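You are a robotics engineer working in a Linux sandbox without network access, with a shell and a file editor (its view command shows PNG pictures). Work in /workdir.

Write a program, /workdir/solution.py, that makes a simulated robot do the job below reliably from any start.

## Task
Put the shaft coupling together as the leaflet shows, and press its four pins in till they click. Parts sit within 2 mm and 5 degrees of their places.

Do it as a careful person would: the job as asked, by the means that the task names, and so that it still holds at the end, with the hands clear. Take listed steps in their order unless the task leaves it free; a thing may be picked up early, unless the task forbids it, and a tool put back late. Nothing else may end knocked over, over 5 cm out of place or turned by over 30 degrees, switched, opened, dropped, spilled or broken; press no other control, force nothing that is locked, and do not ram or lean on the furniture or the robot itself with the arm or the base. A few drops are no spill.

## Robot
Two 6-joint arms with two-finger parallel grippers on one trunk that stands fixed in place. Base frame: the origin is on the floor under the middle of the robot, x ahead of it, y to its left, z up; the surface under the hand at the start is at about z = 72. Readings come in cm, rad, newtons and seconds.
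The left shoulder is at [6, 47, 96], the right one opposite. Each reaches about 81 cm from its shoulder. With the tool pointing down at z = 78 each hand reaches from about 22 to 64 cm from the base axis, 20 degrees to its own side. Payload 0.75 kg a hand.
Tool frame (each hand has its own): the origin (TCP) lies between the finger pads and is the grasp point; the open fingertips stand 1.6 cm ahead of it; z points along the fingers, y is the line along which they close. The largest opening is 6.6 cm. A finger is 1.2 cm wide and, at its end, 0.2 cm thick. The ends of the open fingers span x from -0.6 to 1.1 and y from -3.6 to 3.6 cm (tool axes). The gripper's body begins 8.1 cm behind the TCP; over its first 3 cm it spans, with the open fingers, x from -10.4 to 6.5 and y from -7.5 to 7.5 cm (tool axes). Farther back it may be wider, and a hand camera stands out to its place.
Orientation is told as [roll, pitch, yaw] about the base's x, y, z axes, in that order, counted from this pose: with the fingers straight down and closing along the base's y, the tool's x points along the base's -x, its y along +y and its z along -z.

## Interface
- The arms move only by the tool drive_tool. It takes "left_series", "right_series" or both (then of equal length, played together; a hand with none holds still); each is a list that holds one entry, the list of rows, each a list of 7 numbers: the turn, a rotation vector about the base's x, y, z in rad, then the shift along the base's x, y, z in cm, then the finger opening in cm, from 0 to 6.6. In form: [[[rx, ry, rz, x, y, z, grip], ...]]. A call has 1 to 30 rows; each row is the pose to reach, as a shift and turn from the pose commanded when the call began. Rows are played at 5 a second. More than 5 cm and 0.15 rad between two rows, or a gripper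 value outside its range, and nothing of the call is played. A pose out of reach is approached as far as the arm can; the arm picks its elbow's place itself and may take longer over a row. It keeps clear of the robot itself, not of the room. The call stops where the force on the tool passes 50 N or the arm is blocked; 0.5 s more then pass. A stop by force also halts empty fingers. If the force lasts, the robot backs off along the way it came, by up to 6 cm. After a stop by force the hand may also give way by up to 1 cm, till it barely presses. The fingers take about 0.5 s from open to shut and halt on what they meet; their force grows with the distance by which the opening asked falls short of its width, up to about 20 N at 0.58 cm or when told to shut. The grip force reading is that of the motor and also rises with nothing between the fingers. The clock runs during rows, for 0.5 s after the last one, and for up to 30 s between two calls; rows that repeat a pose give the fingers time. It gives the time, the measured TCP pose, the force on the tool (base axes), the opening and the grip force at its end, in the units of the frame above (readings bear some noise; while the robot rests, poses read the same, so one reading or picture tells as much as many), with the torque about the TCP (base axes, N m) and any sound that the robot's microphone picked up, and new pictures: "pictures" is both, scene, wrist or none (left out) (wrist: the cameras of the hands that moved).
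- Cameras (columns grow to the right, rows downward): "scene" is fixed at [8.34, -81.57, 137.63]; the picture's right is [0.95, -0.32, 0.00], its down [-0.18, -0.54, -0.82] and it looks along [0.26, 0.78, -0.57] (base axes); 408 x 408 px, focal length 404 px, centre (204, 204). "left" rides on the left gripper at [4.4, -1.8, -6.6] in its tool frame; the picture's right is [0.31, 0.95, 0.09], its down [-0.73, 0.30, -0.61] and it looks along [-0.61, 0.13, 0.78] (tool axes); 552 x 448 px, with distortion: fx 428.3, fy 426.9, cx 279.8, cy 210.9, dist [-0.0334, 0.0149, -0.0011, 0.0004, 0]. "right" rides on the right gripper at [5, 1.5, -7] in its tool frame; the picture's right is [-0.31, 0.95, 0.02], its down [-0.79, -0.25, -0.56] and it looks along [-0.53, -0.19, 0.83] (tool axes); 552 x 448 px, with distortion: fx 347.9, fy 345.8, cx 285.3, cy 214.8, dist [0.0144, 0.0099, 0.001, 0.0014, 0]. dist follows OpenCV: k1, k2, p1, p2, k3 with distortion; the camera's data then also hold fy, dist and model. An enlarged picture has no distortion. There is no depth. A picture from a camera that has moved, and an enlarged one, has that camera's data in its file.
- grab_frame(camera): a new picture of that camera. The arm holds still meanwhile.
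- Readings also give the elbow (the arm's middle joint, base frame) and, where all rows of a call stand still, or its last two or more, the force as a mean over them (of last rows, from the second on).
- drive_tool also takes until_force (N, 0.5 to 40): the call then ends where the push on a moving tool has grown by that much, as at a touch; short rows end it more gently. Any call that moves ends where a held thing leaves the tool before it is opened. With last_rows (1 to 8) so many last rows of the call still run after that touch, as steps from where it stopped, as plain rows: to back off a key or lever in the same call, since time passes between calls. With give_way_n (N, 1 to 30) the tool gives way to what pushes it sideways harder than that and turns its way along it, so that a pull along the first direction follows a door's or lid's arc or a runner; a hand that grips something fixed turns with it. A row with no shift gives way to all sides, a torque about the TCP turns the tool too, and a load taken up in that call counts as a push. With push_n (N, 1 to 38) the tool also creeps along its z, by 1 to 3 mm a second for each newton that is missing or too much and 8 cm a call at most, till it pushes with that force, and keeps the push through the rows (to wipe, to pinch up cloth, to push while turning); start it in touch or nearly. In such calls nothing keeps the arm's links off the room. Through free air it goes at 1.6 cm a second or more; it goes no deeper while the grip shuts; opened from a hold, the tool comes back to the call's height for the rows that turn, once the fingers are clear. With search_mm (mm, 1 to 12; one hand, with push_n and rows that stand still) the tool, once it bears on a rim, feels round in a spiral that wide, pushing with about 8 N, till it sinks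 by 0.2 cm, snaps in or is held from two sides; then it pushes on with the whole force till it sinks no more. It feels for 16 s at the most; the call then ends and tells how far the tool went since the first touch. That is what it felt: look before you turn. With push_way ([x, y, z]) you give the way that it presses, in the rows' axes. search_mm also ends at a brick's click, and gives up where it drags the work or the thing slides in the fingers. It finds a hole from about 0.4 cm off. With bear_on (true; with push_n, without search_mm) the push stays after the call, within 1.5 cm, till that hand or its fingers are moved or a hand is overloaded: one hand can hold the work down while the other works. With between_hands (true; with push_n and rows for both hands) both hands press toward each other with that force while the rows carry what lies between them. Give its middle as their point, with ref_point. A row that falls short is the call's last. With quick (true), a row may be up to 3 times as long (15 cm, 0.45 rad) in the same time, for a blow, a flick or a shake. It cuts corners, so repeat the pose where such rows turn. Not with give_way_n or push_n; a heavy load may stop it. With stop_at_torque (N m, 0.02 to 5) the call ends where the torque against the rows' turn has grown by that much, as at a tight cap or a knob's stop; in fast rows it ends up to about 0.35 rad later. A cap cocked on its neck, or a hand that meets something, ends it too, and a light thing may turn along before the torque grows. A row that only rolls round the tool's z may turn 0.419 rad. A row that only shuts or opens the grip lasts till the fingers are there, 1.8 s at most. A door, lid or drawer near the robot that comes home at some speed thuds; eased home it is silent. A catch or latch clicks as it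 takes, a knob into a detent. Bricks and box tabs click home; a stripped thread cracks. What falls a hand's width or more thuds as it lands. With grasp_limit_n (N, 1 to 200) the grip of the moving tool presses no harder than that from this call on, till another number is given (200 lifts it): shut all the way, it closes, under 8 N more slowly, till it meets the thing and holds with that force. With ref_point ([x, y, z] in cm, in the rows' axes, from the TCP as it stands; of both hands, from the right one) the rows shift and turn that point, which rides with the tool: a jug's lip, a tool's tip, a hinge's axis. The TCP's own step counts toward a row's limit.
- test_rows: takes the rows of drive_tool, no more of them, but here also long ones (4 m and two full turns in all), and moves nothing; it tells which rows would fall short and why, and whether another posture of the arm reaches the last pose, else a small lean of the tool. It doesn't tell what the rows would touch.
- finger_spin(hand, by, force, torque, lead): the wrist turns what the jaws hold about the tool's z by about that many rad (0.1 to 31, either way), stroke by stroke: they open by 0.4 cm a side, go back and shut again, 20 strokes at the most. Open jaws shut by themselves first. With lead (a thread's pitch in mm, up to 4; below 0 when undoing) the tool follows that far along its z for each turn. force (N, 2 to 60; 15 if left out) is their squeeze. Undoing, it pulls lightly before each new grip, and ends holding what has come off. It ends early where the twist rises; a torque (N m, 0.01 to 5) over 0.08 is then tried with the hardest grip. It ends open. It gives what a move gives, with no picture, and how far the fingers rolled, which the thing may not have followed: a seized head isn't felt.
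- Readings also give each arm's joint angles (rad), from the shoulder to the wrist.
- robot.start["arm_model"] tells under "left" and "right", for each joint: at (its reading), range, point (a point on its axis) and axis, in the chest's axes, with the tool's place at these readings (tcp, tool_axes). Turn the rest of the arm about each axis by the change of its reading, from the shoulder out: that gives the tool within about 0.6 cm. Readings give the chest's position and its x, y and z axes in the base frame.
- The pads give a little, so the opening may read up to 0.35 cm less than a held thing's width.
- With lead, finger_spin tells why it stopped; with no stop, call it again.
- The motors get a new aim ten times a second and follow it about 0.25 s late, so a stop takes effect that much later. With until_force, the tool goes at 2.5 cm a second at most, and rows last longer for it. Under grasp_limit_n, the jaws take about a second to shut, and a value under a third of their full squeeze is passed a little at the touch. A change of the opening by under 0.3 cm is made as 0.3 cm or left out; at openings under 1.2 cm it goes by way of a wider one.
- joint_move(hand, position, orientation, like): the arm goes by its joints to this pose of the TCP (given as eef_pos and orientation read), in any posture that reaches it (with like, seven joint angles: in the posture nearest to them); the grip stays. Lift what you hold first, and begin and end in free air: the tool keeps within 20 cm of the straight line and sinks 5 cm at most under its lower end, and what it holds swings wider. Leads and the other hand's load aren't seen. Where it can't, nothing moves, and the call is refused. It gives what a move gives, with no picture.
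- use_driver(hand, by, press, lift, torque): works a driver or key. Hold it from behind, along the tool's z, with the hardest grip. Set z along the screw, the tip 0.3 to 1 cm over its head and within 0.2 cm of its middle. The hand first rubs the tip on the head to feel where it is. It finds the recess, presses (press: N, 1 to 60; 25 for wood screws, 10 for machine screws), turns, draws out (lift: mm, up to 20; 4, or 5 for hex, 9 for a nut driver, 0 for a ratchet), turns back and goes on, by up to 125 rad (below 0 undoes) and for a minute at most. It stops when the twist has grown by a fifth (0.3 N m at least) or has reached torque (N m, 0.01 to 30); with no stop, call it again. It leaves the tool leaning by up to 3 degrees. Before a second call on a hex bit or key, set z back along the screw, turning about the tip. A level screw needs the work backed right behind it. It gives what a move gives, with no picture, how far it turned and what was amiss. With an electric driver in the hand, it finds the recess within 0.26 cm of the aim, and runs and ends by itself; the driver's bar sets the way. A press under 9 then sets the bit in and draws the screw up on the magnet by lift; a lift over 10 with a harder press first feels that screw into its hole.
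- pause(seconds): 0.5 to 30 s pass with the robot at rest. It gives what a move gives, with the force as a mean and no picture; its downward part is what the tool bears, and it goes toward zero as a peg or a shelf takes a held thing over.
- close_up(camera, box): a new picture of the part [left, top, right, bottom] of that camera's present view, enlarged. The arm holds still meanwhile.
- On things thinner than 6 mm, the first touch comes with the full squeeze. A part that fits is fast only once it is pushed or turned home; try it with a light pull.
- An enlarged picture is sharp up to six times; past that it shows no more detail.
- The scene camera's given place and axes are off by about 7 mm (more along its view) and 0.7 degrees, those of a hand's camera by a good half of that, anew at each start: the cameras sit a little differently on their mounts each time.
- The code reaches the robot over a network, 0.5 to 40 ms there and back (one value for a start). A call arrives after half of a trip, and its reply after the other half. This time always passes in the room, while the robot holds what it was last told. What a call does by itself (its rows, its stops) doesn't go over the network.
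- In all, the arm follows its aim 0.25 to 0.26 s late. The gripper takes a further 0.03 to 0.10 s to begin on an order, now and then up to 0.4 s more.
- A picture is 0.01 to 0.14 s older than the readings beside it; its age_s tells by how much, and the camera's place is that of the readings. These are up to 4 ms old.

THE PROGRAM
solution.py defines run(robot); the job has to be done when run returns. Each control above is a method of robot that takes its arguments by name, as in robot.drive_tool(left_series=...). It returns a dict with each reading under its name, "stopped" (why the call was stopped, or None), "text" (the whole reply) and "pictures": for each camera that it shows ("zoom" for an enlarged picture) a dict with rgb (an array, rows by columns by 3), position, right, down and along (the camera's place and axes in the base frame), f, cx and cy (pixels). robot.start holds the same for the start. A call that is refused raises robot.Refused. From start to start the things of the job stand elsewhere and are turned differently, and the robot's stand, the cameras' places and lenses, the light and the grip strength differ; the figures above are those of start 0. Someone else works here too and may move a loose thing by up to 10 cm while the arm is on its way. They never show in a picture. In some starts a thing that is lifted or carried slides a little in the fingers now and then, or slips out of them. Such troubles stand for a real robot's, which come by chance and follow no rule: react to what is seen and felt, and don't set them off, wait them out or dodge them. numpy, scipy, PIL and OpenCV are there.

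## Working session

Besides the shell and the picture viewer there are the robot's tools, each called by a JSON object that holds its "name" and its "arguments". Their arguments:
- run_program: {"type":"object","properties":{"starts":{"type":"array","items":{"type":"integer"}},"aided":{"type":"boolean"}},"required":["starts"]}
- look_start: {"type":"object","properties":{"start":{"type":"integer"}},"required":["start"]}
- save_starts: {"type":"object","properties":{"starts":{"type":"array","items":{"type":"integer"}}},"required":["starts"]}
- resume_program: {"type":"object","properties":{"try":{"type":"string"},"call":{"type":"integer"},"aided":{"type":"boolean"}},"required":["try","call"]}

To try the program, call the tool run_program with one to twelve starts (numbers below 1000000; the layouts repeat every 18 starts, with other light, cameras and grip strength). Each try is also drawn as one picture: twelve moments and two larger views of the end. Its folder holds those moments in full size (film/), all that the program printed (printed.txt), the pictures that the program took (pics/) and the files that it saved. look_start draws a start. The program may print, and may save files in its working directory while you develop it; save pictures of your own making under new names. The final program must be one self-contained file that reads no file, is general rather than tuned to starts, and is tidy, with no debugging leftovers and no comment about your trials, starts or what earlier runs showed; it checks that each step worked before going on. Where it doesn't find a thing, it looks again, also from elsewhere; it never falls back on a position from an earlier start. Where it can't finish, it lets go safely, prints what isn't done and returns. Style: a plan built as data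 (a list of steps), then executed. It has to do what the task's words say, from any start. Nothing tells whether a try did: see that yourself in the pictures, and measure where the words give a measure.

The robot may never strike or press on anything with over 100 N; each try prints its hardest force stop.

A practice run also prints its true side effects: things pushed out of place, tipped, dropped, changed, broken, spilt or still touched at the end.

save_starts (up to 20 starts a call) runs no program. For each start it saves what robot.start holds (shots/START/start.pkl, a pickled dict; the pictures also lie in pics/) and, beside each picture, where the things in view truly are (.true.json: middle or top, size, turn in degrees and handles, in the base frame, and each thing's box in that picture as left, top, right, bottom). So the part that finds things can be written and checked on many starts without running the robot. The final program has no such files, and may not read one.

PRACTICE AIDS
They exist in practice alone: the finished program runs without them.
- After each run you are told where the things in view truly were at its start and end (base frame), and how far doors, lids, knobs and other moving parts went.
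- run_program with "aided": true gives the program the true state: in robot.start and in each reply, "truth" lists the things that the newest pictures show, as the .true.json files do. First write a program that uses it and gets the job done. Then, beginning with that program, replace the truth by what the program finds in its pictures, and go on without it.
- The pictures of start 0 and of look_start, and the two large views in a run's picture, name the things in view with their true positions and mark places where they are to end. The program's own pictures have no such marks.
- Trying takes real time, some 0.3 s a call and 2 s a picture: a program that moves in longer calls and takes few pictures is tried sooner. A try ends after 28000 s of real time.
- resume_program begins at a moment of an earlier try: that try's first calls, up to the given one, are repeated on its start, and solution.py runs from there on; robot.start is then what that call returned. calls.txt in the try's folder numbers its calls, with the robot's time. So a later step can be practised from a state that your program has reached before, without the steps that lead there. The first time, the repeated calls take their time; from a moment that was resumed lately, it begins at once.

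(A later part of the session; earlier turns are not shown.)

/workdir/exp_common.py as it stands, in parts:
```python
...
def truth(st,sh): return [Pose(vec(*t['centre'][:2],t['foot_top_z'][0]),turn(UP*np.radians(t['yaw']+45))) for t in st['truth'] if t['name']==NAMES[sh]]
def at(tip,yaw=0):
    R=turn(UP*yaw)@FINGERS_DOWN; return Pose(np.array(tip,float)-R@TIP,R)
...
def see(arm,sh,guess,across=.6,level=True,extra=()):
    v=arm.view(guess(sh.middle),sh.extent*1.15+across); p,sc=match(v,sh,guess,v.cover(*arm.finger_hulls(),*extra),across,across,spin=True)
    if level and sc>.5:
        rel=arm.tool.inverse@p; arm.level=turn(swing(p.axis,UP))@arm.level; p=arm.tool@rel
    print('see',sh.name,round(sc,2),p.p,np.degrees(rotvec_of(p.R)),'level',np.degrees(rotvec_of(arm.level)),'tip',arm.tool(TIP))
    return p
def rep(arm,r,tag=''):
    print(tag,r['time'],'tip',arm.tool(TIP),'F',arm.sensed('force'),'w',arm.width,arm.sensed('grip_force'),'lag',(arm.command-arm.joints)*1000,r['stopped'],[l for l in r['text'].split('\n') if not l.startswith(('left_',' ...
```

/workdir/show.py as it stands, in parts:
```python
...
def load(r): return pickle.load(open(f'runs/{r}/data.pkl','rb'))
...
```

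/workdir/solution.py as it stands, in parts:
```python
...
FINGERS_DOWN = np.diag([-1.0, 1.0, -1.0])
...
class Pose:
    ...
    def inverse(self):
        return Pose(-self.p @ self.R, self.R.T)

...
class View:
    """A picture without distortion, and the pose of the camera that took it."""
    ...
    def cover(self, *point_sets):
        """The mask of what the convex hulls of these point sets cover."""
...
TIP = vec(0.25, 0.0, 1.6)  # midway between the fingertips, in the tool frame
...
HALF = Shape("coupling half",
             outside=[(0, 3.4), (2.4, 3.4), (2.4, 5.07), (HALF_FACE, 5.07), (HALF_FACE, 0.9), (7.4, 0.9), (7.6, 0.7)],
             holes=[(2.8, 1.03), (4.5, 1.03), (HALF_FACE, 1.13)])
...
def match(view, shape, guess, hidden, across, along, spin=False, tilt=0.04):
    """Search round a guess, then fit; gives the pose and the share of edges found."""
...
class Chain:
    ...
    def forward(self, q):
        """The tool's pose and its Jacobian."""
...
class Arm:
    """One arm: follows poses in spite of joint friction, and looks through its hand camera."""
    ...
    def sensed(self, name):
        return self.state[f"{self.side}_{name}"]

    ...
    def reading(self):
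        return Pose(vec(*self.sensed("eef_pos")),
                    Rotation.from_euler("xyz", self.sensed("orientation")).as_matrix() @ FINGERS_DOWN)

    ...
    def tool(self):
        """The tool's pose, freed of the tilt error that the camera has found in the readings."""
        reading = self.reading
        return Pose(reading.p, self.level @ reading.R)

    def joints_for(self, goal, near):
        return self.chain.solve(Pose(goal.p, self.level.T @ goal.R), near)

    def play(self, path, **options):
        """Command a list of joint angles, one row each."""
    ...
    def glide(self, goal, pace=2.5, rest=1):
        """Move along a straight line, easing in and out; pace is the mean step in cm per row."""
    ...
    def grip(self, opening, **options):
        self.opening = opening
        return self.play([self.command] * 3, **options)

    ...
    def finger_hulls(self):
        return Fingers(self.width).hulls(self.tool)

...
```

{"name": "run_program", "arguments": {"starts": [0], "aided": true}}

```text
start 0: the program ran to its end; ended at 420 s after 394 calls; force stops 0; side effects: none; picture: runs/009_start0/film.png
truly, at the start (base frame, cm): coupling half middle [32.0, -2.9, 75.8], turned -50.0 degrees; coupling hub middle [37.3, -22.1, 74.4], turned -140.0 degrees; rubber bush middle [24.4, -18.1, 73.3], turned 38.0 degrees; rubber bush middle [27.0, -24.7, 73.3], turned -86.0 degrees; rubber bush middle [27.9, -28.9, 73.3], turned 54.0 degrees; rubber bush middle [28.6, -33.5, 73.3], turned 22.0 degrees; coupling pin middle [32.7, 30.0, 74.4], turned 12.0 degrees; coupling pin middle [34.9, 22.3, 74.4], turned -179.0 degrees; coupling pin middle [43.2, 30.0, 74.4], turned 86.0 degrees; coupling pin middle [45.9,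 23.9, 74.4], turned 94.0 degrees; coupling pin tray middle [39.6, 26.4, 73.0], turned -80.0 degrees; flapped carton near flap middle [59.3, 5.7, 81.4], turned to 186.0 degrees (shut 0.0, open 186.0); coupling bush tray middle [32.2, -25.7, 72.7], turned -78.0 degrees; shaft coupling leaflet middle [61.1, -27.6, 85.3], turned -92.0 degrees; steel sleeve middle [65.0, 37.4, 79.0], turned 101.0 degrees; steel sleeve middle [67.3, 35.8, 79.5], turned 48.0 degrees
truly, at the end (base frame, cm): coupling half middle [32.0, -2.9, 75.8], turned -50.0 degrees; coupling hub middle [37.3, -22.1, 74.4], turned -140.0 degrees; rubber bush middle [24.4, -18.1, 73.3], turned 38.0 degrees; rubber bush middle [27.0, -24.7, 73.3], turned -86.0 degrees; rubber bush middle [27.9, -28.9, 73.3], turned 54.0 degrees; rubber bush middle [28.6, -33.5, 73.3], turned 22.0 degrees; coupling pin middle [32.7, 30.0, 74.4], turned 12.0 degrees; coupling pin middle [34.9, 22.3, 74.4], turned -179.0 degrees; coupling pin middle [43.2, 30.0, 74.4], turned 86.0 degrees; coupling pin middle [45.9, 23.9, 74.4], turned 94.0 degrees; coupling bush tray middle [32.2, -25.7, 72.7], turned -78.0 degrees; flapped carton near flap middle [59.3, 5.7, 81.4], turned to 186.0 degrees (shut 0.0, open 186.0); coupling pin tray middle [39.6, 26.4, 73.0], turned -80.0 degrees; shaft coupling leaflet middle [61.1, -27.6, 85.3], turned -92.0 degrees; crumpled plastic bag middle [74.6, 2.6, 84.2]; flapped carton middle [74.2, 4.0, 77.0], turned -97.0 degrees
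truly, parts that move: flapped carton near flap turns from 0 (shut) to 186 (open) degrees: 186 at the start, 186 to 186 on the way, 186 at the end; flapped carton right flap turns from 0 (shut) to 178 (open) degrees: 165.4 at the start, 165.4 to 165.4 on the way, 165.4 at the end
```

```bash
cd /workdir; python3 -c "import matplotlib" ; cat > plot.py <<'EOF'
import cv2,numpy as np
def panel(series,title,w=370,h=260):
    im=np.full((h,w,3),255,np.uint8)
    al=np.vstack([np.c_[x,y] for x,y,*_ in series]); lo,hi=al.min(0),al.max(0); hi=np.maximum(hi,lo+1e-6)
    cols=[(200,0,0),(0,150,0),(0,0,220),(0,140,200),(150,0,150),(90,90,90)]
    for i,(x,y,*o) in enumerate(series):
        p=(np.c_[x,y]-lo)/(hi-lo)*[w-30,-(h-50)]+[15,h-20]; p=p.astype(int)
        if not o: cv2.polylines(im,[p],False,cols[i%6],1,cv2.LINE_AA)
        for a in p: cv2.circle(im,tuple(map(int,a)),2,cols[i%6],-1)
    cv2.putText(im,f'{title} x[{lo[0]:.1f},{hi[0]:.1f}] y[{lo[1]:.2f},{hi[1]:.2f}]',(4,14),0,.42,(0,0,0),1,cv2.LINE_AA); cv2.rectangle(im,(0,0),(w-1,h-1),(180,180,180))
    return im
def grid(ims,c,f):
    while len(ims)%c: ims.append(ims[0]*0)
    cv2.imwrite(f,np.vstack([np.hstack(ims[i:i+c]) for i in range(0,len(ims),c)]))
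EOF
cat > t8.py <<'EOF'
import pickle,numpy as np,sys
from plot import *
np.set_printoptions(precision=1,suppress=True,linewidth=200)
log=pickle.load(open(sys.argv[1]+'/log.pkl','rb'))
ims=[]
for j in range(6):
    d=[l for l in log if l[0]==f'ramp{j}']
    c=np.array([l[1] for l in d]);q=np.array([l[2] for l in d])
    ims.append(panel([((c-c[-1])[:,j]*1e3,(q-c[-1])[:,j]*1e3)],f'j{j}'))
    print(j,'range of others',np.ptp(q,axis=0)*1e3)
grid(ims,3,'v/a.png')
for t in ('up','down','dither'):
    d=[l for l in log if l[0]==t]
    lag=np.array([l[1]-l[2] for l in d])*1e3
    print(t,lag.mean(0),lag.std(0))
EOF
python3 t8.py runs/009_start0
```

```text
0 range of others [66.9  8.7 10.9  6.6 12.8  9.7]
1 range of others [ 1.7 46.4 12.4  6.4 18.7  8.8]
2 range of others [ 2.3  7.2 69.4  6.6 18.8  7.7]
3 range of others [ 1.3  2.3  5.9 69.8 16.8  6.6]
4 range of others [ 1.3  2.5  5.5  6.1 76.1  7.6]
5 range of others [ 1.4  2.4  6.4  5.7 16.1 69.9]
up [  2.9  20.  -16.7   5.3  13.4   2.4] [2.5 3.8 6.7 1.9 4.1 3.5]
down [ -4.2  -6.5 -31.9   0.4   9.4  -6.8] [2.6 4.3 8.7 2.3 5.2 2.8]
dither [ -0.2   5.5 -26.4   3.2  11.2  -0.8] [1.2 2.  3.2 1.2 2.8 1.5]Traceback (most recent call last):
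  File "<string>", line 1, in <module>
    import matplotlib
ModuleNotFoundError: No module named 'matplotlib'
```

View /workdir/v/a.png

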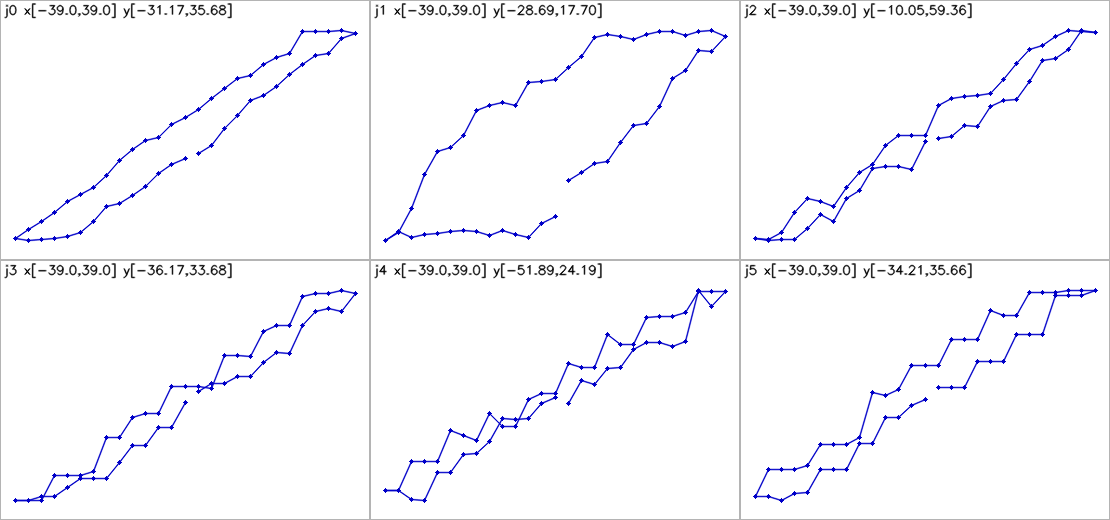

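```bash
cd /workdir; cat > t9.py <<'EOF'
import pickle,numpy as np,sys
from plot import *
np.set_printoptions(precision=1,suppress=True,linewidth=200)
log=pickle.load(open(sys.argv[1]+'/log.pkl','rb'))
d=[l for l in log if l[0].startswith('ramp')]
c=np.array([l[1] for l in d]);q=np.array([l[2] for l in d]); e=np.array([l[3][[0,1,3,4,5,6]] for l in d])
n=np.arange(len(d)); ims=[]
for j in range(6):
    m=(n//52!=j)
    ims.append(panel([(n[m],(q-c)[m,j]*1e3),(n[m],(e-c)[m,j]*1e3)],f'j{j}',1100,170))
grid(ims,1,'v/a.png')
EOF
python3 t9.py runs/009_start0
```

```text
(no output)
```

View /workdir/v/a.png

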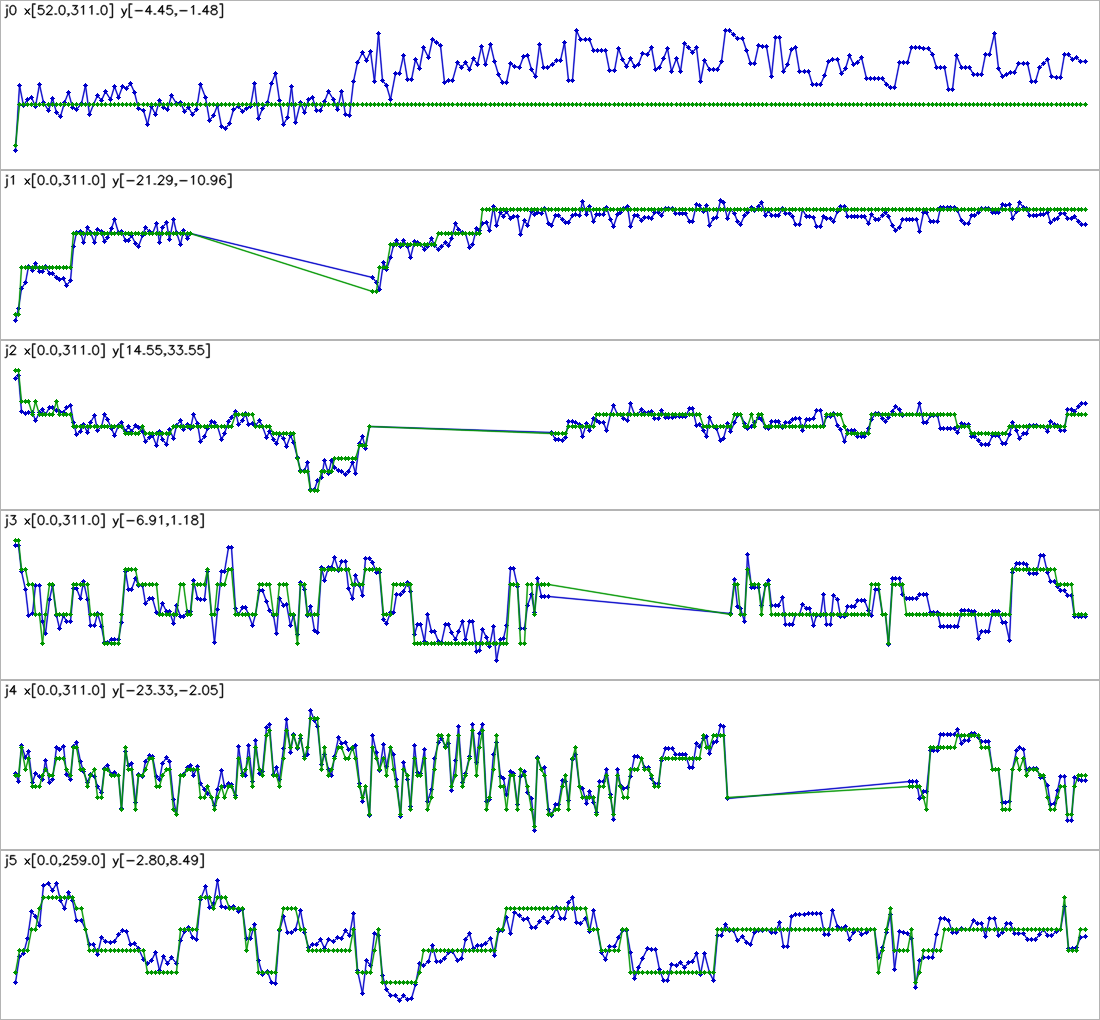

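```bash
cd /workdir; cat > exp.py <<'EOF'
def run(robot):
    st=dict(robot.start); L,R=Arm(robot,'left',st),Arm(robot,'right',st)
    L.glide(at([28,38,100]))
    R.glide(at([33,-5,84]))
    log=[]
    def note(tag): log.append((tag,R.command.copy(),R.joints,np.array(R.sensed('joint angles')),R.sensed('force'),R.reading.p,R.reading.R,st['time']))
    def go(path,tag,**k):
        r=R.play(path,**k); note(tag)
    def jm(c,tag):
        P=R.chain.forward(c)[0]
        r=robot.joint_move(hand='right',position=P.p.tolist(),orientation=Rotation.from_matrix(P.R@FINGERS_DOWN).as_euler('xyz').tolist()); st.update(r); R.command=c; note(tag); return r
    c=R.command.copy()
    for i in range(20): go([c],'same1')
    for i in range(20): go([c]*4,'same4')
    for i in range(20): go([c-.02,c-.04,c-.04,c-.02,c],'up')
    for i in range(20): go([c-.02,c-.04,c-.04,c-.02,c,c,c],'uprest')
    for i in range(20): go([c-a for a in (.02,.04,.04,.03,.02,.013,.008,.004,.002,.001,0)],'upslow')
    e=np.eye(6)[4]
    for i in range(20): go([c-a*e for a in (.02,.03,.02,.01,.005,0)],'wrist')
    for i in range(20): go([c+e*1e-4*(i%2)],'tiny')
    for i in range(20): go([c-a for a in (.02,.04,.04,.02,0)],'until',until_force=40)
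    for i in range(15):
        jm(c-.04,'x'); r=jm(c,'jm')
    print(r['text'])
    for i in range(15): jm(c,'jmsame')
    for i in range(30): jm(c+e*.001*i,'jmramp')
    pickle.dump(log,open('log.pkl','wb'))
EOF
cat src/[a-e]_*.py exp_common.py exp.py | grep -v '#DEBUG' > solution.py
cat > t9.py <<'EOF'
import pickle,numpy as np,sys
from plot import *
np.set_printoptions(precision=1,suppress=True,linewidth=200)
log=pickle.load(open(sys.argv[1]+'/log.pkl','rb'))
d=[l for l in log if l[0]!='x']
c=np.array([l[1] for l in d]);q=np.array([l[2] for l in d]); e=np.array([l[3][[0,1,3,4,5,6]] for l in d]); T=np.array([l[0] for l in d]); P=np.array([l[5] for l in d])
n=np.arange(len(d)); ims=[]; tags=list(dict.fromkeys(T))
for j in range(6):
    ims.append(panel([(n[T==t],(q-c)[T==t,j]*1e3) for t in tags],f'j{j}',1100,170))
for t in tags: print(t,(c-q)[T==t].mean(0)*1e3,(c-q)[T==t].std(0)*1e3,'pos mm',P[T==t].std(0)*10)
grid(ims,1,'v/a.png')
EOF
```

```text
(no output)
```

{"name": "run_program", "arguments": {"starts": [0], "aided": true}}

```text
start 0: the program ran to its end; ended at 367 s after 237 calls; force stops 0; side effects: none; picture: runs/010_start0/film.png
truly, at the start (base frame, cm): coupling half middle [32.0, -2.9, 75.8], turned -50.0 degrees; coupling hub middle [37.3, -22.1, 74.4], turned -140.0 degrees; rubber bush middle [24.4, -18.1, 73.3], turned 38.0 degrees; rubber bush middle [27.0, -24.7, 73.3], turned -86.0 degrees; rubber bush middle [27.9, -28.9, 73.3], turned 54.0 degrees; rubber bush middle [28.6, -33.5, 73.3], turned 22.0 degrees; coupling pin middle [32.7, 30.0, 74.4], turned 12.0 degrees; coupling pin middle [34.9, 22.3, 74.4], turned -179.0 degrees; coupling pin middle [43.2, 30.0, 74.4], turned 86.0 degrees; coupling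 pin middle [45.9, 23.9, 74.4], turned 94.0 degrees; coupling pin tray middle [39.6, 26.4, 73.0], turned -80.0 degrees; flapped carton near flap middle [59.3, 5.7, 81.4], turned to 186.0 degrees (shut 0.0, open 186.0); coupling bush tray middle [32.2, -25.7, 72.7], turned -78.0 degrees; shaft coupling leaflet middle [61.1, -27.6, 85.3], turned -92.0 degrees; steel sleeve middle [65.0, 37.4, 79.0], turned 101.0 degrees; steel sleeve middle [67.3, 35.8, 79.5], turned 48.0 degrees
truly, at the end (base frame, cm): coupling half middle [32.0, -2.9, 75.8], turned -50.0 degrees; coupling hub middle [37.3, -22.1, 74.4], turned -140.0 degrees; rubber bush middle [24.4, -18.1, 73.3], turned 38.0 degrees; rubber bush middle [27.0, -24.7, 73.3], turned -86.0 degrees; rubber bush middle [27.9, -28.9, 73.3], turned 54.0 degrees; rubber bush middle [28.6, -33.5, 73.3], turned 22.0 degrees; coupling pin middle [32.7, 30.0, 74.4], turned 12.0 degrees; coupling pin middle [34.9, 22.3, 74.4], turned -179.0 degrees; coupling pin middle [43.2, 30.0, 74.4], turned 86.0 degrees; coupling pin middle [45.9, 23.9, 74.4], turned 94.0 degrees; coupling bush tray middle [32.2, -25.7, 72.7], turned -78.0 degrees; flapped carton near flap middle [59.3, 5.7, 81.4], turned to 186.0 degrees (shut 0.0, open 186.0); coupling pin tray middle [39.6, 26.4, 73.0], turned -80.0 degrees; shaft coupling leaflet middle [61.1, -27.6, 85.3], turned -92.0 degrees; crumpled plastic bag middle [74.6, 2.6, 84.2]; flapped carton middle [74.2, 4.0, 77.0], turned -97.0 degrees
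truly, parts that move: flapped carton near flap turns from 0 (shut) to 186 (open) degrees: 186 at the start, 186 to 186 on the way, 186 at the end; flapped carton right flap turns from 0 (shut) to 178 (open) degrees: 165.4 at the start, 165.4 to 165.4 on the way, 165.4 at the end
time: 334.8
left_eef_pos: [28.17, 37.9, 102.12]
left_orientation: [-0.009, -0.007, -0.002]
left_force: [2.1, -1.1, 1.7]
left_torque: [0.05, -0.03, 0.02]
left_gripper_width: 6.6
left_grip_force: 0.0
left_joint angles: [0.384, -0.393, 0.0, 2.094, 0.007, 1.431, 0.379]
left_elbow: [0.5, 49.18, 126.0]
right_eef_pos: [33.14, -4.86, 84.74]
right_orientation: [-0.012, 0.002, 0.009]
right_force: [0.0, 0.3, 0.9]
right_torque: [0.0, -0.08, 0.06]
right_gripper_width: 6.6
right_grip_force: 0.1
right_joint angles: [1.0, 0.642, 0.0, 1.332, -0.005, 1.18, 0.993]
right_elbow: [18.29, -27.91, 116.51]
chest position: [0.01, -0.01, 95.98]
chest axes: [[1.0, 0.0, 0.0], [0.0, 1.0, 0.0], [0.0, 0.0, 1.0]]
```

```bash
cd /workdir; python3 t9.py runs/010_start0
```

```text
same1 [  6.2  17.6 -28.2  -2.4   6.1   2.4] [0. 0. 0. 0. 0. 0.] pos mm [0. 0. 0.]
same4 [  6.1  17.4 -27.8  -2.4   5.9   2.3] [0.  0.1 0.2 0.  0.1 0. ] pos mm [0. 0. 0.]
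up [  1.8  18.7 -13.3   6.1  11.5   1.5] [3.  3.1 5.5 2.5 4.4 3.7] pos mm [1.2 1.1 1.1]
uprest [  2.3  19.6 -20.1   4.7  15.2   1.2] [2.2 5.1 9.6 2.  6.5 3.7] pos mm [1.2 1.2 1.2]
upslow [  5.6  19.2 -21.3   5.   14.1   0.9] [1.2 2.  2.5 1.8 2.5 2.3] pos mm [0.6 0.7 0.8]
wrist [  3.7  14.6 -26.7   2.5  15.5  -1.7] [1.  1.2 2.9 1.2 4.6 1.9] pos mm [0.7 0.8 1. ]
tiny [  2.6  13.1 -27.2   3.7  15.7  -3.6] [0. 0. 0. 0. 0. 0.] pos mm [0. 0. 0.]
until [  4.9  19.7 -17.6   5.8  13.4   2.3] [2.4 4.6 8.4 2.1 5.4 4. ] pos mm [1.4 1.1 1.5]
jm [ 2.1 -7.6 -1.4  2.4  3.7  4.3] [1.1 1.6 3.2 2.1 3.1 2.3] pos mm [0.3 0.3 0.3]
jmsame [ 0.3 -9.3 -1.   3.8 -1.1  5.1] [0. 0. 0. 0. 0. 0.] pos mm [0. 0. 0.]
jmramp [ 0.3 -9.5 -5.5  1.   0.9  0.9] [0.2 0.7 2.  1.9 2.2 2.1] pos mm [1.4 1.7 0.5]
```

View /workdir/v/a.png

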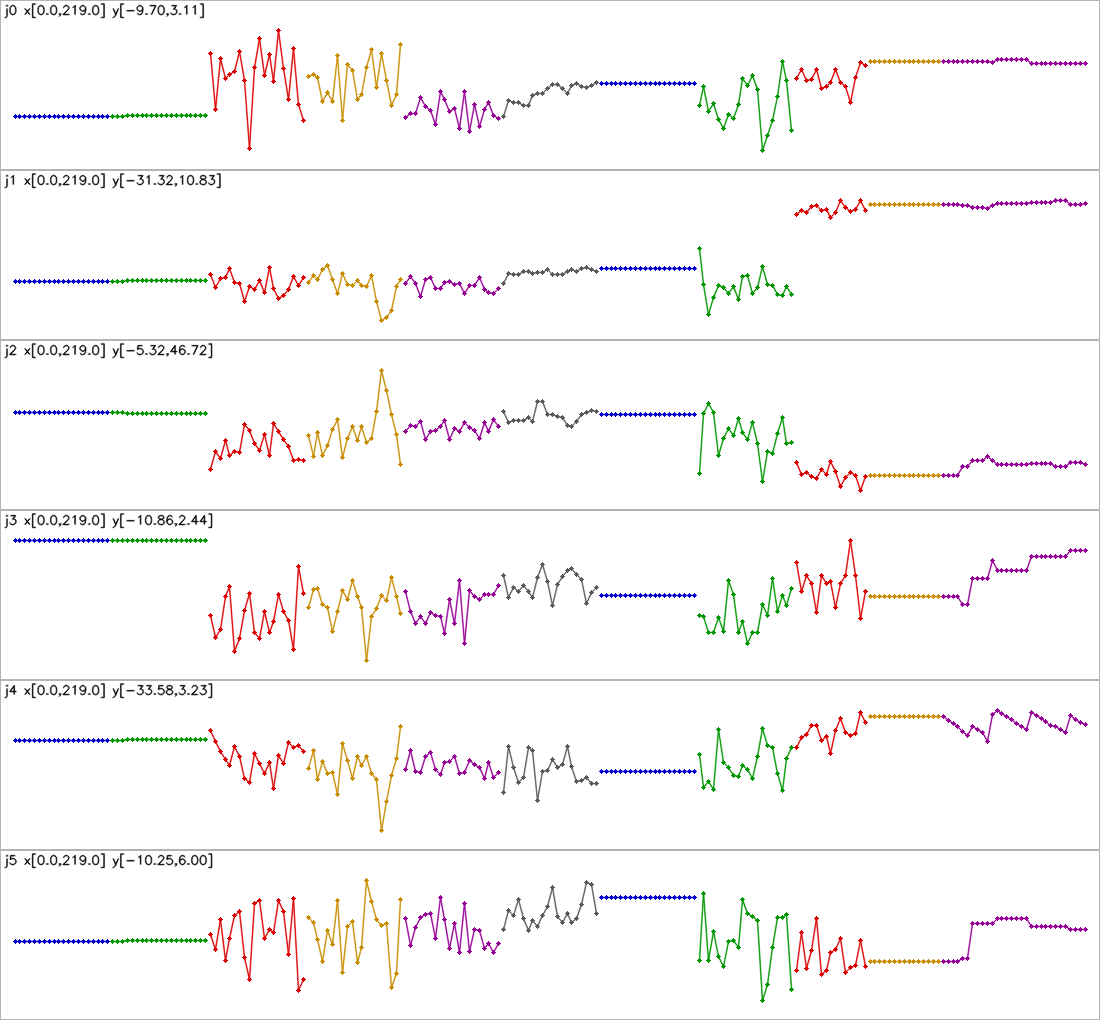

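```bash
cd /workdir; cat > exp.py <<'EOF'
def run(robot):
    st=dict(robot.start); L,R=Arm(robot,'left',st),Arm(robot,'right',st)
    half=truth(st,HALF)[0]
    L.glide(at([28,38,100]))
    R.glide(at(half.p+[3.5,0,10])); half=see(R,HALF,half,1.5)
    log=[]
    def note(tag):
        nonlocal half
        pic=robot.close_up(camera='right',box=[100,0,420,260])['pictures']['zoom']; v=View(pic); cam=v.pose; v.pose=R.tool@R.lens.pose
        half,sc=match(v,HALF,half,v.cover(*R.finger_hulls()),.4,.4)
        rel=(half.inverse@R.tool)
        log.append((tag,R.command.copy(),R.joints,np.array(R.sensed('joint angles')),R.sensed('force'),R.reading.p,R.reading.R,st['time'],rel(TIP),cam.p,cam.R))
        print(tag,st['time'],round(sc,2),'enc',(R.command-np.array(R.sensed('joint angles'))[R.chain.used])*1e3,'read',R.reading.p*10,'vis',rel(TIP)*10,'cam',R.reading.inverse(cam.p)*10,st['stopped'])
    def jm(c):
        P=R.chain.forward(c)[0]
        r=robot.joint_move(hand='right',position=P.p.tolist(),orientation=Rotation.from_matrix(P.R@FINGERS_DOWN).as_euler('xyz').tolist(),like=R.sensed('joint angles')); st.update(r); R.command=c;  return r
    c=R.joints_for(at(half.p+[3.5,0,7]),R.joints)
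    for i in range(6):
        jm(c-.03); jm(c); note('jm')
    R.play([c]*2); note('zero rows')
    R.grip(3); note('grip')
    jm(c); note('jm')
    for j,s in ((4,.001),(3,.001),(0,.001),(2,.002),(1,.003)):
        e=np.eye(6)[j]
        for i in [1,2,3,4,3,2,1,0,-1,-2,-3,-4,-5,-6,-7,-8,0]: jm(c+e*s*i); note(f'ramp{j} {i}')
    R.grip(0)
    for z in (6,5.2,4.8,4.4,4,3,2,0,-2,7):
        try: r=jm(R.joints_for(at(half.p+[2.5,2.5,z]),R.joints)); rep(R,r,f'z{z}')
        except robot.Refused as e: print(z,e)
    pickle.dump(log,open('log.pkl','wb'))
EOF
cat src/[a-e]_*.py exp_common.py exp.py | grep -v '#DEBUG' > solution.py
```

```text
(no output)
```

{"name": "run_program", "arguments": {"starts": [0], "aided": true}}

```text
start 0: the program ran to its end; ended at 99 s after 208 calls; force stops 1, the hardest at 50 N; side effects: none; picture: runs/011_start0/film.png
truly, at the start (base frame, cm): coupling half middle [32.0, -2.9, 75.8], turned -50.0 degrees; coupling hub middle [37.3, -22.1, 74.4], turned -140.0 degrees; rubber bush middle [24.4, -18.1, 73.3], turned 38.0 degrees; rubber bush middle [27.0, -24.7, 73.3], turned -86.0 degrees; rubber bush middle [27.9, -28.9, 73.3], turned 54.0 degrees; rubber bush middle [28.6, -33.5, 73.3], turned 22.0 degrees; coupling pin middle [32.7, 30.0, 74.4], turned 12.0 degrees; coupling pin middle [34.9, 22.3, 74.4], turned -179.0 degrees; coupling pin middle [43.2, 30.0, 74.4], turned 86.0 degrees; coupling pin middle [45.9, 23.9, 74.4], turned 94.0 degrees; coupling pin tray middle [39.6, 26.4, 73.0], turned -80.0 degrees; flapped carton near flap middle [59.3, 5.7, 81.4], turned to 186.0 degrees (shut 0.0, open 186.0); coupling bush tray middle [32.2, -25.7, 72.7], turned -78.0 degrees; shaft coupling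 leaflet middle [61.1, -27.6, 85.3], turned -92.0 degrees; steel sleeve middle [65.0, 37.4, 79.0], turned 101.0 degrees; steel sleeve middle [67.3, 35.8, 79.5], turned 48.0 degrees
truly, at the end (base frame, cm): coupling half middle [41.1, -0.1, 75.8], turned -45.0 degrees; coupling hub middle [37.3, -22.1, 74.4], turned -140.0 degrees; rubber bush middle [24.4, -18.1, 73.3], turned 38.0 degrees; rubber bush middle [27.0, -24.7, 73.3], turned -86.0 degrees; rubber bush middle [27.9, -28.9, 73.3], turned 54.0 degrees; rubber bush middle [28.6, -33.5, 73.3], turned 22.0 degrees; coupling pin middle [32.7, 30.0, 74.4], turned 12.0 degrees; coupling pin middle [34.9, 22.3, 74.4], turned -179.0 degrees; coupling pin middle [43.2, 30.0, 74.4], turned 86.0 degrees; coupling pin middle [45.9, 23.9, 74.4], turned 94.0 degrees; coupling bush tray middle [32.2, -25.7, 72.7], turned -78.0 degrees; flapped carton near flap middle [59.3, 5.7, 81.4], turned to 186.0 degrees (shut 0.0, open 186.0); coupling pin tray middle [39.6, 26.4, 73.0], turned -80.0 degrees; shaft coupling leaflet middle [61.1, -27.6, 85.3], turned -92.0 degrees; flapped carton middle [74.2, 4.0, 77.0], turned -97.0 degrees; crumpled plastic bag middle [74.6, 2.6, 84.2]
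truly, parts that move: flapped carton near flap turns from 0 (shut) to 186 (open) degrees: 186 at the start, 186 to 186 on the way, 186 at the end; flapped carton right flap turns from 0 (shut) to 178 (open) degrees: 165.4 at the start, 165.4 to 165.4 on the way, 165.4 at the end
 41.64] cam [ 49.35  14.88 -69.02] None
ramp1 -4 85.0 0.11 enc [  2.98 -31.78  -8.16   2.82   1.75  -2.2 ] read [355.7 -49.9 800. ] vis [ 24.4  -42.29  41.95] cam [ 49.21  14.78 -68.68] None
ramp1 -5 85.8 0.12 enc [  2.98 -34.78  -8.16   2.82  -1.25  -2.2 ] read [355.4 -50.4 800. ] vis [ 21.75 -41.8   40.92] cam [ 49.29  14.71 -68.99] None
ramp1 -6 86.7 0.12 enc [  2.98 -37.78  -8.16   2.82  -8.25  -2.2 ] read [354.7 -51.3 800.3] vis [ 18.97 -39.58  36.83] cam [ 49.29  14.6  -68.74] None
ramp1 -7 87.5 0.12 enc [  2.98 -37.78  -8.16   2.82  -3.25  -2.2 ] read [355.7 -50.1 802.1] vis [ 21.94 -42.43  40.41] cam [ 49.34  14.89 -68.58] None
ramp1 -8 88.4 0.12 enc [  2.98 -40.78  -8.16   2.82  -7.25  -2.2 ] read [355.1 -51.  802. ] vis [ 22.   -42.51  42.54] cam [ 49.09  14.97 -68.94] None
ramp1 0 89.2 0.11 enc [  2.98 -17.78  -8.16   0.82   5.75  -2.2 ] read [356.4 -48.9 801.7] vis [ 20.54 -41.05  47.97] cam [ 49.44  15.06 -68.76] None
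z6 91.6 tip [36.79 -3.47 77.12] F [-6.0, -5.7, 2.2] w 0.0 15.7 lag [ -9.33  -5.3  -21.12  -4.14   2.69  -2.53] None []
z5.2 92.3 tip [36.83 -3.35 76.78] F [-4.8, -4.5, 6.5] w 0.0 15.3 lag [ -9.13   1.26 -17.33  -6.47  -3.04  -1.4 ] None []
z4.8 93.0 tip [37.02 -3.23 76.8 ] F [-5.1, -4.8, 10.2] w 0.0 15.7 lag [ -8.32   6.71 -12.69  -4.36  -5.55  -1.5 ] None []
z4.4 93.8 tip [37.16 -3.09 76.79] F [-4.4, -4.2, 12.8] w 0.0 15.5 lag [ -8.49  14.07 -12.97  -2.67  -2.86  -2.39] None []
z4 94.5 tip [37.31 -2.92 76.77] F [-5.4, -5.1, 15.9] w 0.0 15.4 lag [-7.94 18.93 -8.72 -2.74 -3.36 -1.79] None []
z3 95.3 tip [37.69 -2.48 76.81] F [-3.7, -4.5, 22.4] w 0.0 15.5 lag [-7.37 32.28  2.59 -1.52 -7.44 -1.56] None []
z2 96.0 tip [37.99 -2.16 76.77] F [-5.3, -7.2, 28.0] w 0.0 15.3 lag [-7.03 49.46  3.46  0.35 -5.72 -1.65] None []
z0 96.8 tip [38.75 -1.29 76.79] F [-6.6, -10.3, 38.9] w 0.0 15.3 lag [-5.87 78.39 17.74  2.22 -6.97 -1.94] None []
z-2 98.0 tip [39.41 -0.3  76.93] F [-1.2, -0.6, 0.4] w 0.0 0.2 lag [ -6.77 110.76  27.78   2.88  -5.86  -1.83] stopped (right hand): the force on the tool passed its limit at 50 N (the readings are from after the stop); the commanded pose is now the measured one ['stops so far: 1, the hardest at 50 N', 'stopped (right hand): the force on the tool passed its limit at 50 N (the readings are from after the stop); the commanded pose is now the measured one']
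z7 98.9 tip [37.1  -3.56 76.87] F [4.7, 5.6, -1.6] w 0.0 0.1 lag [ -6.17 -38.68  -1.25   2.55   4.51   0.13] None ['stops so far: 1, the hardest at 50 N']
```

```bash
cd /workdir; head -62 runs/011_start0/printed.txt | sed 's/  */ /g; s/None//'
```

```text
see coupling half 0.25 [31.97 -4.46 72.65] [-2.07 0.95 36.18] level [0. 0. 0.] tip [35.16 -3.36 81.41]
jm 6.7 0.14 enc [ 2.98 -9.78 -4.16 3.82 6.75 6.8 ] read [358.2 -47.3 806.6] vis [ 27.32 -23.87 67.7 ] cam [ 49.42 14.83 -68.74] 
jm 8.3 0.12 enc [ 4.98 -9.78 -1.16 -1.18 -0.25 8.8 ] read [358.2 -47.2 807.6] vis [ 25.9 -25.17 68.6 ] cam [ 49.8 14.93 -68.59] 
jm 9.9 0.15 enc [ 4.98 -9.78 -4.16 0.82 5.75 10.8 ] read [358.1 -47.5 806.6] vis [ 24.92 -26.11 68.11] cam [ 49.57 14.76 -68.86] 
jm 11.5 0.13 enc [ 2.98 -9.78 -2.16 3.82 3.75 4.8 ] read [358. -46.7 807.2] vis [ 26.29 -26.4 68.4 ] cam [ 49.16 14.73 -68.84] 
jm 13.2 0.15 enc [ 0.98 -7.78 -4.16 7.82 5.75 -0.2 ] read [357.9 -46.8 808. ] vis [ 25.63 -28.7 63.23] cam [ 49.63 14.78 -68.64] 
jm 14.8 0.13 enc [ 4.98 -12.78 5.84 0.82 -3.25 6.8 ] read [358.5 -46.5 807.6] vis [ 25.29 -31.72 65.45] cam [ 49.44 14.73 -68.79] 
zero rows 15.8 0.14 enc [ 4.98 -12.78 -1.16 -1.18 -3.25 6.8 ] read [357. -48. 805.7] vis [ 24.32 -29.41 60.62] cam [ 49.26 14.73 -69.02] 
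grip 17.2 0.14 enc [ 4.98 -12.78 -4.16 0.82 1.75 3.8 ] read [356.9 -48.1 804.4] vis [ 24.04 -30.07 61. ] cam [ 49.12 14.54 -68.87] 
jm 18.1 0.16 enc [ 4.98 -12.78 -4.16 0.82 1.75 3.8 ] read [356.9 -48.1 804.4] vis [ 22.07 -25.47 62.08] cam [ 49.12 14.54 -68.87] 
ramp4 1 18.9 0.17 enc [ 4.98 -12.78 -4.16 0.82 2.75 3.8 ] read [356.9 -48.1 804.4] vis [ 20.28 -25.44 61.75] cam [ 49.12 14.54 -68.87] 
ramp4 2 19.7 0.16 enc [ 4.98 -12.78 -4.16 0.82 3.75 3.8 ] read [356.9 -48.1 804.4] vis [ 19.46 -25.87 65.58] cam [ 49.12 14.54 -68.87] 
ramp4 3 20.6 0.18 enc [ 4.98 -12.78 -4.16 0.82 4.75 3.8 ] read [356.9 -48.1 804.4] vis [ 19.36 -25.27 67.26] cam [ 49.12 14.54 -68.87] 
ramp4 4 21.4 0.2 enc [ 4.98 -12.78 -9.16 0.82 7.75 3.8 ] read [356.6 -49. 803.3] vis [ 23.32 -25.09 60.14] cam [ 49.49 14.6 -68.95] 
ramp4 3 22.2 0.13 enc [ 4.98 -12.78 -9.16 0.82 6.75 3.8 ] read [356.6 -49. 803.3] vis [ 26.72 -21.23 65.87] cam [ 49.49 14.6 -68.95] 
ramp4 2 23.1 0.12 enc [ 4.98 -12.78 -9.16 0.82 5.75 3.8 ] read [356.6 -49. 803.3] vis [ 26.24 -22.89 67.76] cam [ 49.49 14.6 -68.95] 
ramp4 1 23.9 0.13 enc [ 4.98 -12.78 -9.16 0.82 4.75 3.8 ] read [356.6 -49. 803.3] vis [ 24.72 -24.75 63.23] cam [ 49.49 14.6 -68.95] 
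ramp4 0 24.7 0.14 enc [ 4.98 -12.78 -9.16 0.82 3.75 3.8 ] read [356.5 -49. 803.3] vis [ 21.5 -26.48 62.41] cam [ 49.39 14.6 -68.95] 
ramp4 -1 25.6 0.12 enc [ 4.98 -12.78 -9.16 0.82 2.75 3.8 ] read [356.5 -49. 803.3] vis [ 25.8 -21.51 70.16] cam [ 49.39 14.6 -68.95] 
ramp4 -2 26.4 0.13 enc [ 4.98 -12.78 -9.16 0.82 1.75 3.8 ] read [356.5 -49. 803.3] vis [ 27.44 -19.31 66.04] cam [ 49.39 14.6 -68.95] 
ramp4 -3 27.2 0.13 enc [ 4.98 -12.78 -9.16 0.82 0.75 3.8 ] read [356.5 -49. 803.3] vis [ 27.15 -19.89 66.29] cam [ 49.39 14.6 -68.95] 
ramp4 -4 28.1 0.13 enc [ 4.98 -12.78 -9.16 0.82 -4.25 3.8 ] read [355.9 -49.7 803.4] vis [ 26.82 -20.9 68.98] cam [ 49.22 14.87 -68.59] 
ramp4 -5 28.9 0.13 enc [ 4.98 -12.78 -9.16 0.82 1.75 3.8 ] read [356.8 -48.6 803.1] vis [ 27.87 -20.38 66.43] cam [ 49.22 15.07 -68.85] 
ramp4 -6 29.7 0.13 enc [ 4.98 -12.78 -9.16 0.82 0.75 3.8 ] read [356.8 -48.6 803.1] vis [ 27.83 -20.14 66.22] cam [ 49.22 15.07 -68.85] 
ramp4 -7 30.6 0.13 enc [ 4.98 -12.78 -9.16 0.82 -0.25 3.8 ] read [356.8 -48.6 803.1] vis [ 28.26 -19.69 65.94] cam [ 49.22 15.07 -68.85] 
ramp4 -8 31.4 0.13 enc [ 4.98 -12.78 -9.16 0.82 -2.25 3.8 ] read [356.6 -49. 803.1] vis [ 28. -21.69 62.33] cam [ 49.22 15.14 -68.98] 
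ramp4 0 32.2 0.13 enc [ 4.98 -12.78 -9.16 0.82 8.75 3.8 ] read [356.9 -48.5 803.1] vis [ 28.48 -21.48 64.38] cam [ 49.25 15.17 -68.9 ] 
ramp3 1 33.0 0.13 enc [ 4.98 -12.78 -9.16 1.82 8.75 3.8 ] read [356.9 -48.5 802.9] vis [ 26.11 -25.48 53.07] cam [ 49.18 15.07 -68.94] 
ramp3 2 33.9 0.16 enc [ 4.98 -12.78 -9.16 -0.18 6.75 3.8 ] read [356.1 -48.5 803.1] vis [ 25.15 -28.42 53.04] cam [ 49.36 15.02 -68.67] 
ramp3 3 34.7 0.18 enc [ 4.98 -12.78 -9.16 0.82 6.75 3.8 ] read [356.1 -48.5 803.1] vis [ 25.13 -26.84 51.76] cam [ 49.36 15.02 -68.67] 
ramp3 4 35.5 0.16 enc [ 4.98 -12.78 -9.16 1.82 6.75 3.8 ] read [356.1 -48.5 803.1] vis [ 25.5 -27.97 55.44] cam [ 49.36 15.02 -68.67] 
ramp3 3 36.4 0.13 enc [ 4.98 -12.78 -9.16 0.82 6.75 3.8 ] read [356.1 -48.5 803.1] vis [ 25.81 -30.78 58.91] cam [ 49.36 15.02 -68.67] 
ramp3 2 37.2 0.16 enc [ 4.98 -12.78 -9.16 -0.18 6.75 3.8 ] read [356.1 -48.5 803.1] vis [ 25.82 -29.33 51.25] cam [ 49.36 15.02 -68.67] 
ramp3 1 38.0 0.16 enc [ 4.98 -12.78 -9.16 -1.18 6.75 3.8 ] read [356.1 -48.5 803.1] vis [ 25.48 -28.59 49.02] cam [ 49.36 15.02 -68.67] 
ramp3 0 38.9 0.18 enc [ 4.98 -12.78 -9.16 -2.18 6.75 3.8 ] read [356.1 -48.5 803.1] vis [ 25.83 -29.58 50.62] cam [ 49.36 15.02 -68.67] 
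ramp3 -1 39.7 0.16 enc [ 4.98 -12.78 -9.16 -3.18 6.75 3.8 ] read [356.1 -48.5 803.1] vis [ 26.07 -29.71 51.83] cam [ 49.36 15.02 -68.67] 
ramp3 -2 40.5 0.16 enc [ 4.98 -12.78 -9.16 -4.18 6.75 1.8 ] read [356.2 -48.6 803.1] vis [ 26.44 -30.53 51.43] cam [ 49.22 14.98 -68.7 ] 
ramp3 -3 41.4 0.16 enc [ 4.98 -12.78 -9.16 -5.18 6.75 1.8 ] read [356.3 -48.6 803.1] vis [ 25.67 -30.83 50.24] cam [ 49.35 14.88 -68.69] 
ramp3 -4 42.2 0.16 enc [ 4.98 -12.78 -9.16 -6.18 6.75 1.8 ] read [356.3 -48.6 803.1] vis [ 26.06 -28.88 50.02] cam [ 49.35 14.88 -68.69] 
ramp3 -5 43.0 0.15 enc [ 4.98 -12.78 -9.16 -7.18 6.75 1.8 ] read [356.3 -48.7 803.1] vis [ 29.72 -29.89 48.85] cam [ 49.35 14.98 -68.69] 
ramp3 -6 43.9 0.14 enc [ 4.98 -12.78 -9.16 -8.18 6.75 1.8 ] read [356.3 -48.7 803.1] vis [ 26.51 -37.22 45.84] cam [ 49.35 14.98 -68.69] 
ramp3 -7 44.7 0.15 enc [ 4.98 -14.78 -9.16 -6.18 -5.25 1.8 ] read [355.4 -51.2 802.8] vis [ 24.25 -36.95 46.41] cam [ 49.44 14.88 -69.01] 
ramp3 -8 45.5 0.15 enc [ 4.98 -14.78 -9.16 -5.18 -5.25 1.8 ] read [355.4 -51.2 802.8] vis [ 23.17 -38.5 48.97] cam [ 49.44 14.88 -69.01] 
ramp3 0 46.4 0.15 enc [ 4.98 -14.78 -9.16 2.82 -3.25 1.8 ] read [355.6 -50.9 802.8] vis [ 23.25 -38.44 46.23] cam [ 49.3 14.92 -69.08] 
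ramp0 1 47.2 0.17 enc [ 5.98 -14.78 -9.16 2.82 -3.25 -0.2 ] read [355.5 -50.9 802.8] vis [ 23.16 -38.73 46.7 ] cam [ 49.23 14.92 -69.08] 
ramp0 2 48.1 0.16 enc [ 6.98 -14.78 -9.16 2.82 -3.25 -0.2 ] read [355.5 -50.9 802.8] vis [ 24.5 -37.54 44.96] cam [ 49.23 14.92 -69.08] 
ramp0 3 48.9 0.15 enc [ 5.98 -14.78 -9.16 2.82 -3.25 -2.2 ] read [355.1 -50. 802.9] vis [ 23.61 -37.59 46.46] cam [ 49.43 14.63 -68.87] 
ramp0 4 49.7 0.15 enc [ 6.98 -14.78 -9.16 2.82 -1.25 -2.2 ] read [355.3 -49.7 802.9] vis [ 24.9 -37.46 47.32] cam [ 49.29 14.76 -68.84] 
ramp0 3 50.6 0.16 enc [ 5.98 -14.78 -9.16 2.82 -1.25 -2.2 ] read [355.3 -49.7 802.9] vis [ 23.89 -37.27 43.13] cam [ 49.29 14.76 -68.84] 
ramp0 2 51.4 0.15 enc [ 4.98 -14.78 -9.16 2.82 -1.25 -2.2 ] read [355.3 -49.7 802.9] vis [ 23.93 -36.78 44.67] cam [ 49.29 14.76 -68.84] 
ramp0 1 52.2 0.17 enc [ 3.98 -14.78 -9.16 2.82 -0.25 -2.2 ] read [355.4 -49.6 802.9] vis [ 24.79 -36.93 41.86] cam [ 49.39 14.66 -68.94] 
ramp0 0 53.1 0.15 enc [ 2.98 -14.78 -9.16 2.82 -0.25 -2.2 ] read [355.4 -49.6 802.9] vis [ 24.31 -38.92 47.47] cam [ 49.39 14.66 -68.94] 
ramp0 -1 53.9 0.13 enc [ 1.98 -14.78 -9.16 2.82 -0.25 -0.2 ] read [355.4 -49.6 802.9] vis [ 24.77 -37.38 44.3 ] cam [ 49.36 14.66 -68.94] 
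ramp0 -2 54.8 0.14 enc [ 0.98 -14.78 -9.16 2.82 3.75 -0.2 ] read [355.7 -49. 802.9] vis [ 25.47 -37.97 49.49] cam [ 49.02 14.77 -68.69] 
ramp0 -3 55.6 0.14 enc [ -0.02 -14.78 -9.16 2.82 3.75 -0.2 ] read [355.7 -49. 802.9] vis [ 26.19 -36.57 47.25] cam [ 49.02 14.77 -68.69] 
ramp0 -4 56.4 0.15 enc [ -1.02 -14.78 -9.16 2.82 5.75 -0.2 ] read [355.9 -48.7 802.9] vis [ 26.26 -36.61 47.71] cam [ 48.95 14.81 -68.71] 
ramp0 -5 57.2 0.15 enc [ -2.02 -14.78 -9.16 2.82 5.75 -0.2 ] read [355.9 -48.7 802.9] vis [ 25.29 -38.1 48.48] cam [ 48.95 14.81 -68.71] 
ramp0 -6 58.1 0.15 enc [ -3.02 -14.78 -9.16 2.82 5.75 -0.2 ] read [355.9 -48.8 802.9] vis [ 24.36 -38.21 47.39] cam [ 48.95 14.81 -68.71] 
ramp0 -7 58.9 0.15 enc [ -4.02 -14.78 -9.16 2.82 5.75 -0.2 ] read [355.9 -48.8 802.9] vis [ 24.36 -38.24 47.5 ] cam [ 48.95 14.81 -68.71] 
ramp0 -8 59.8 0.15 enc [ -5.02 -14.78 -9.16 -1.18 -1.25 -0.2 ] read [354.8 -50. 802.9] vis [ 25. -36.25 48.29] cam [ 49.27 14.96 -68.95] 
ramp0 0 60.6 0.14 enc [ 2.98 -14.78 -9.16 -2.18 -0.25 -0.2 ] read [355.2 -49.5 802.9] vis [ 26.14 -32.81 53.56] cam [ 49.48 14.99 -68.78] 
ramp2 1 61.5 0.14 enc [ 2.98 -14.78 -7.16 -2.18 3.75 -0.2 ] read [355.5 -48.8 803. ] vis [ 26.13 -31.47 49.76] cam [ 49.21 15.1 -68.83] 
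```

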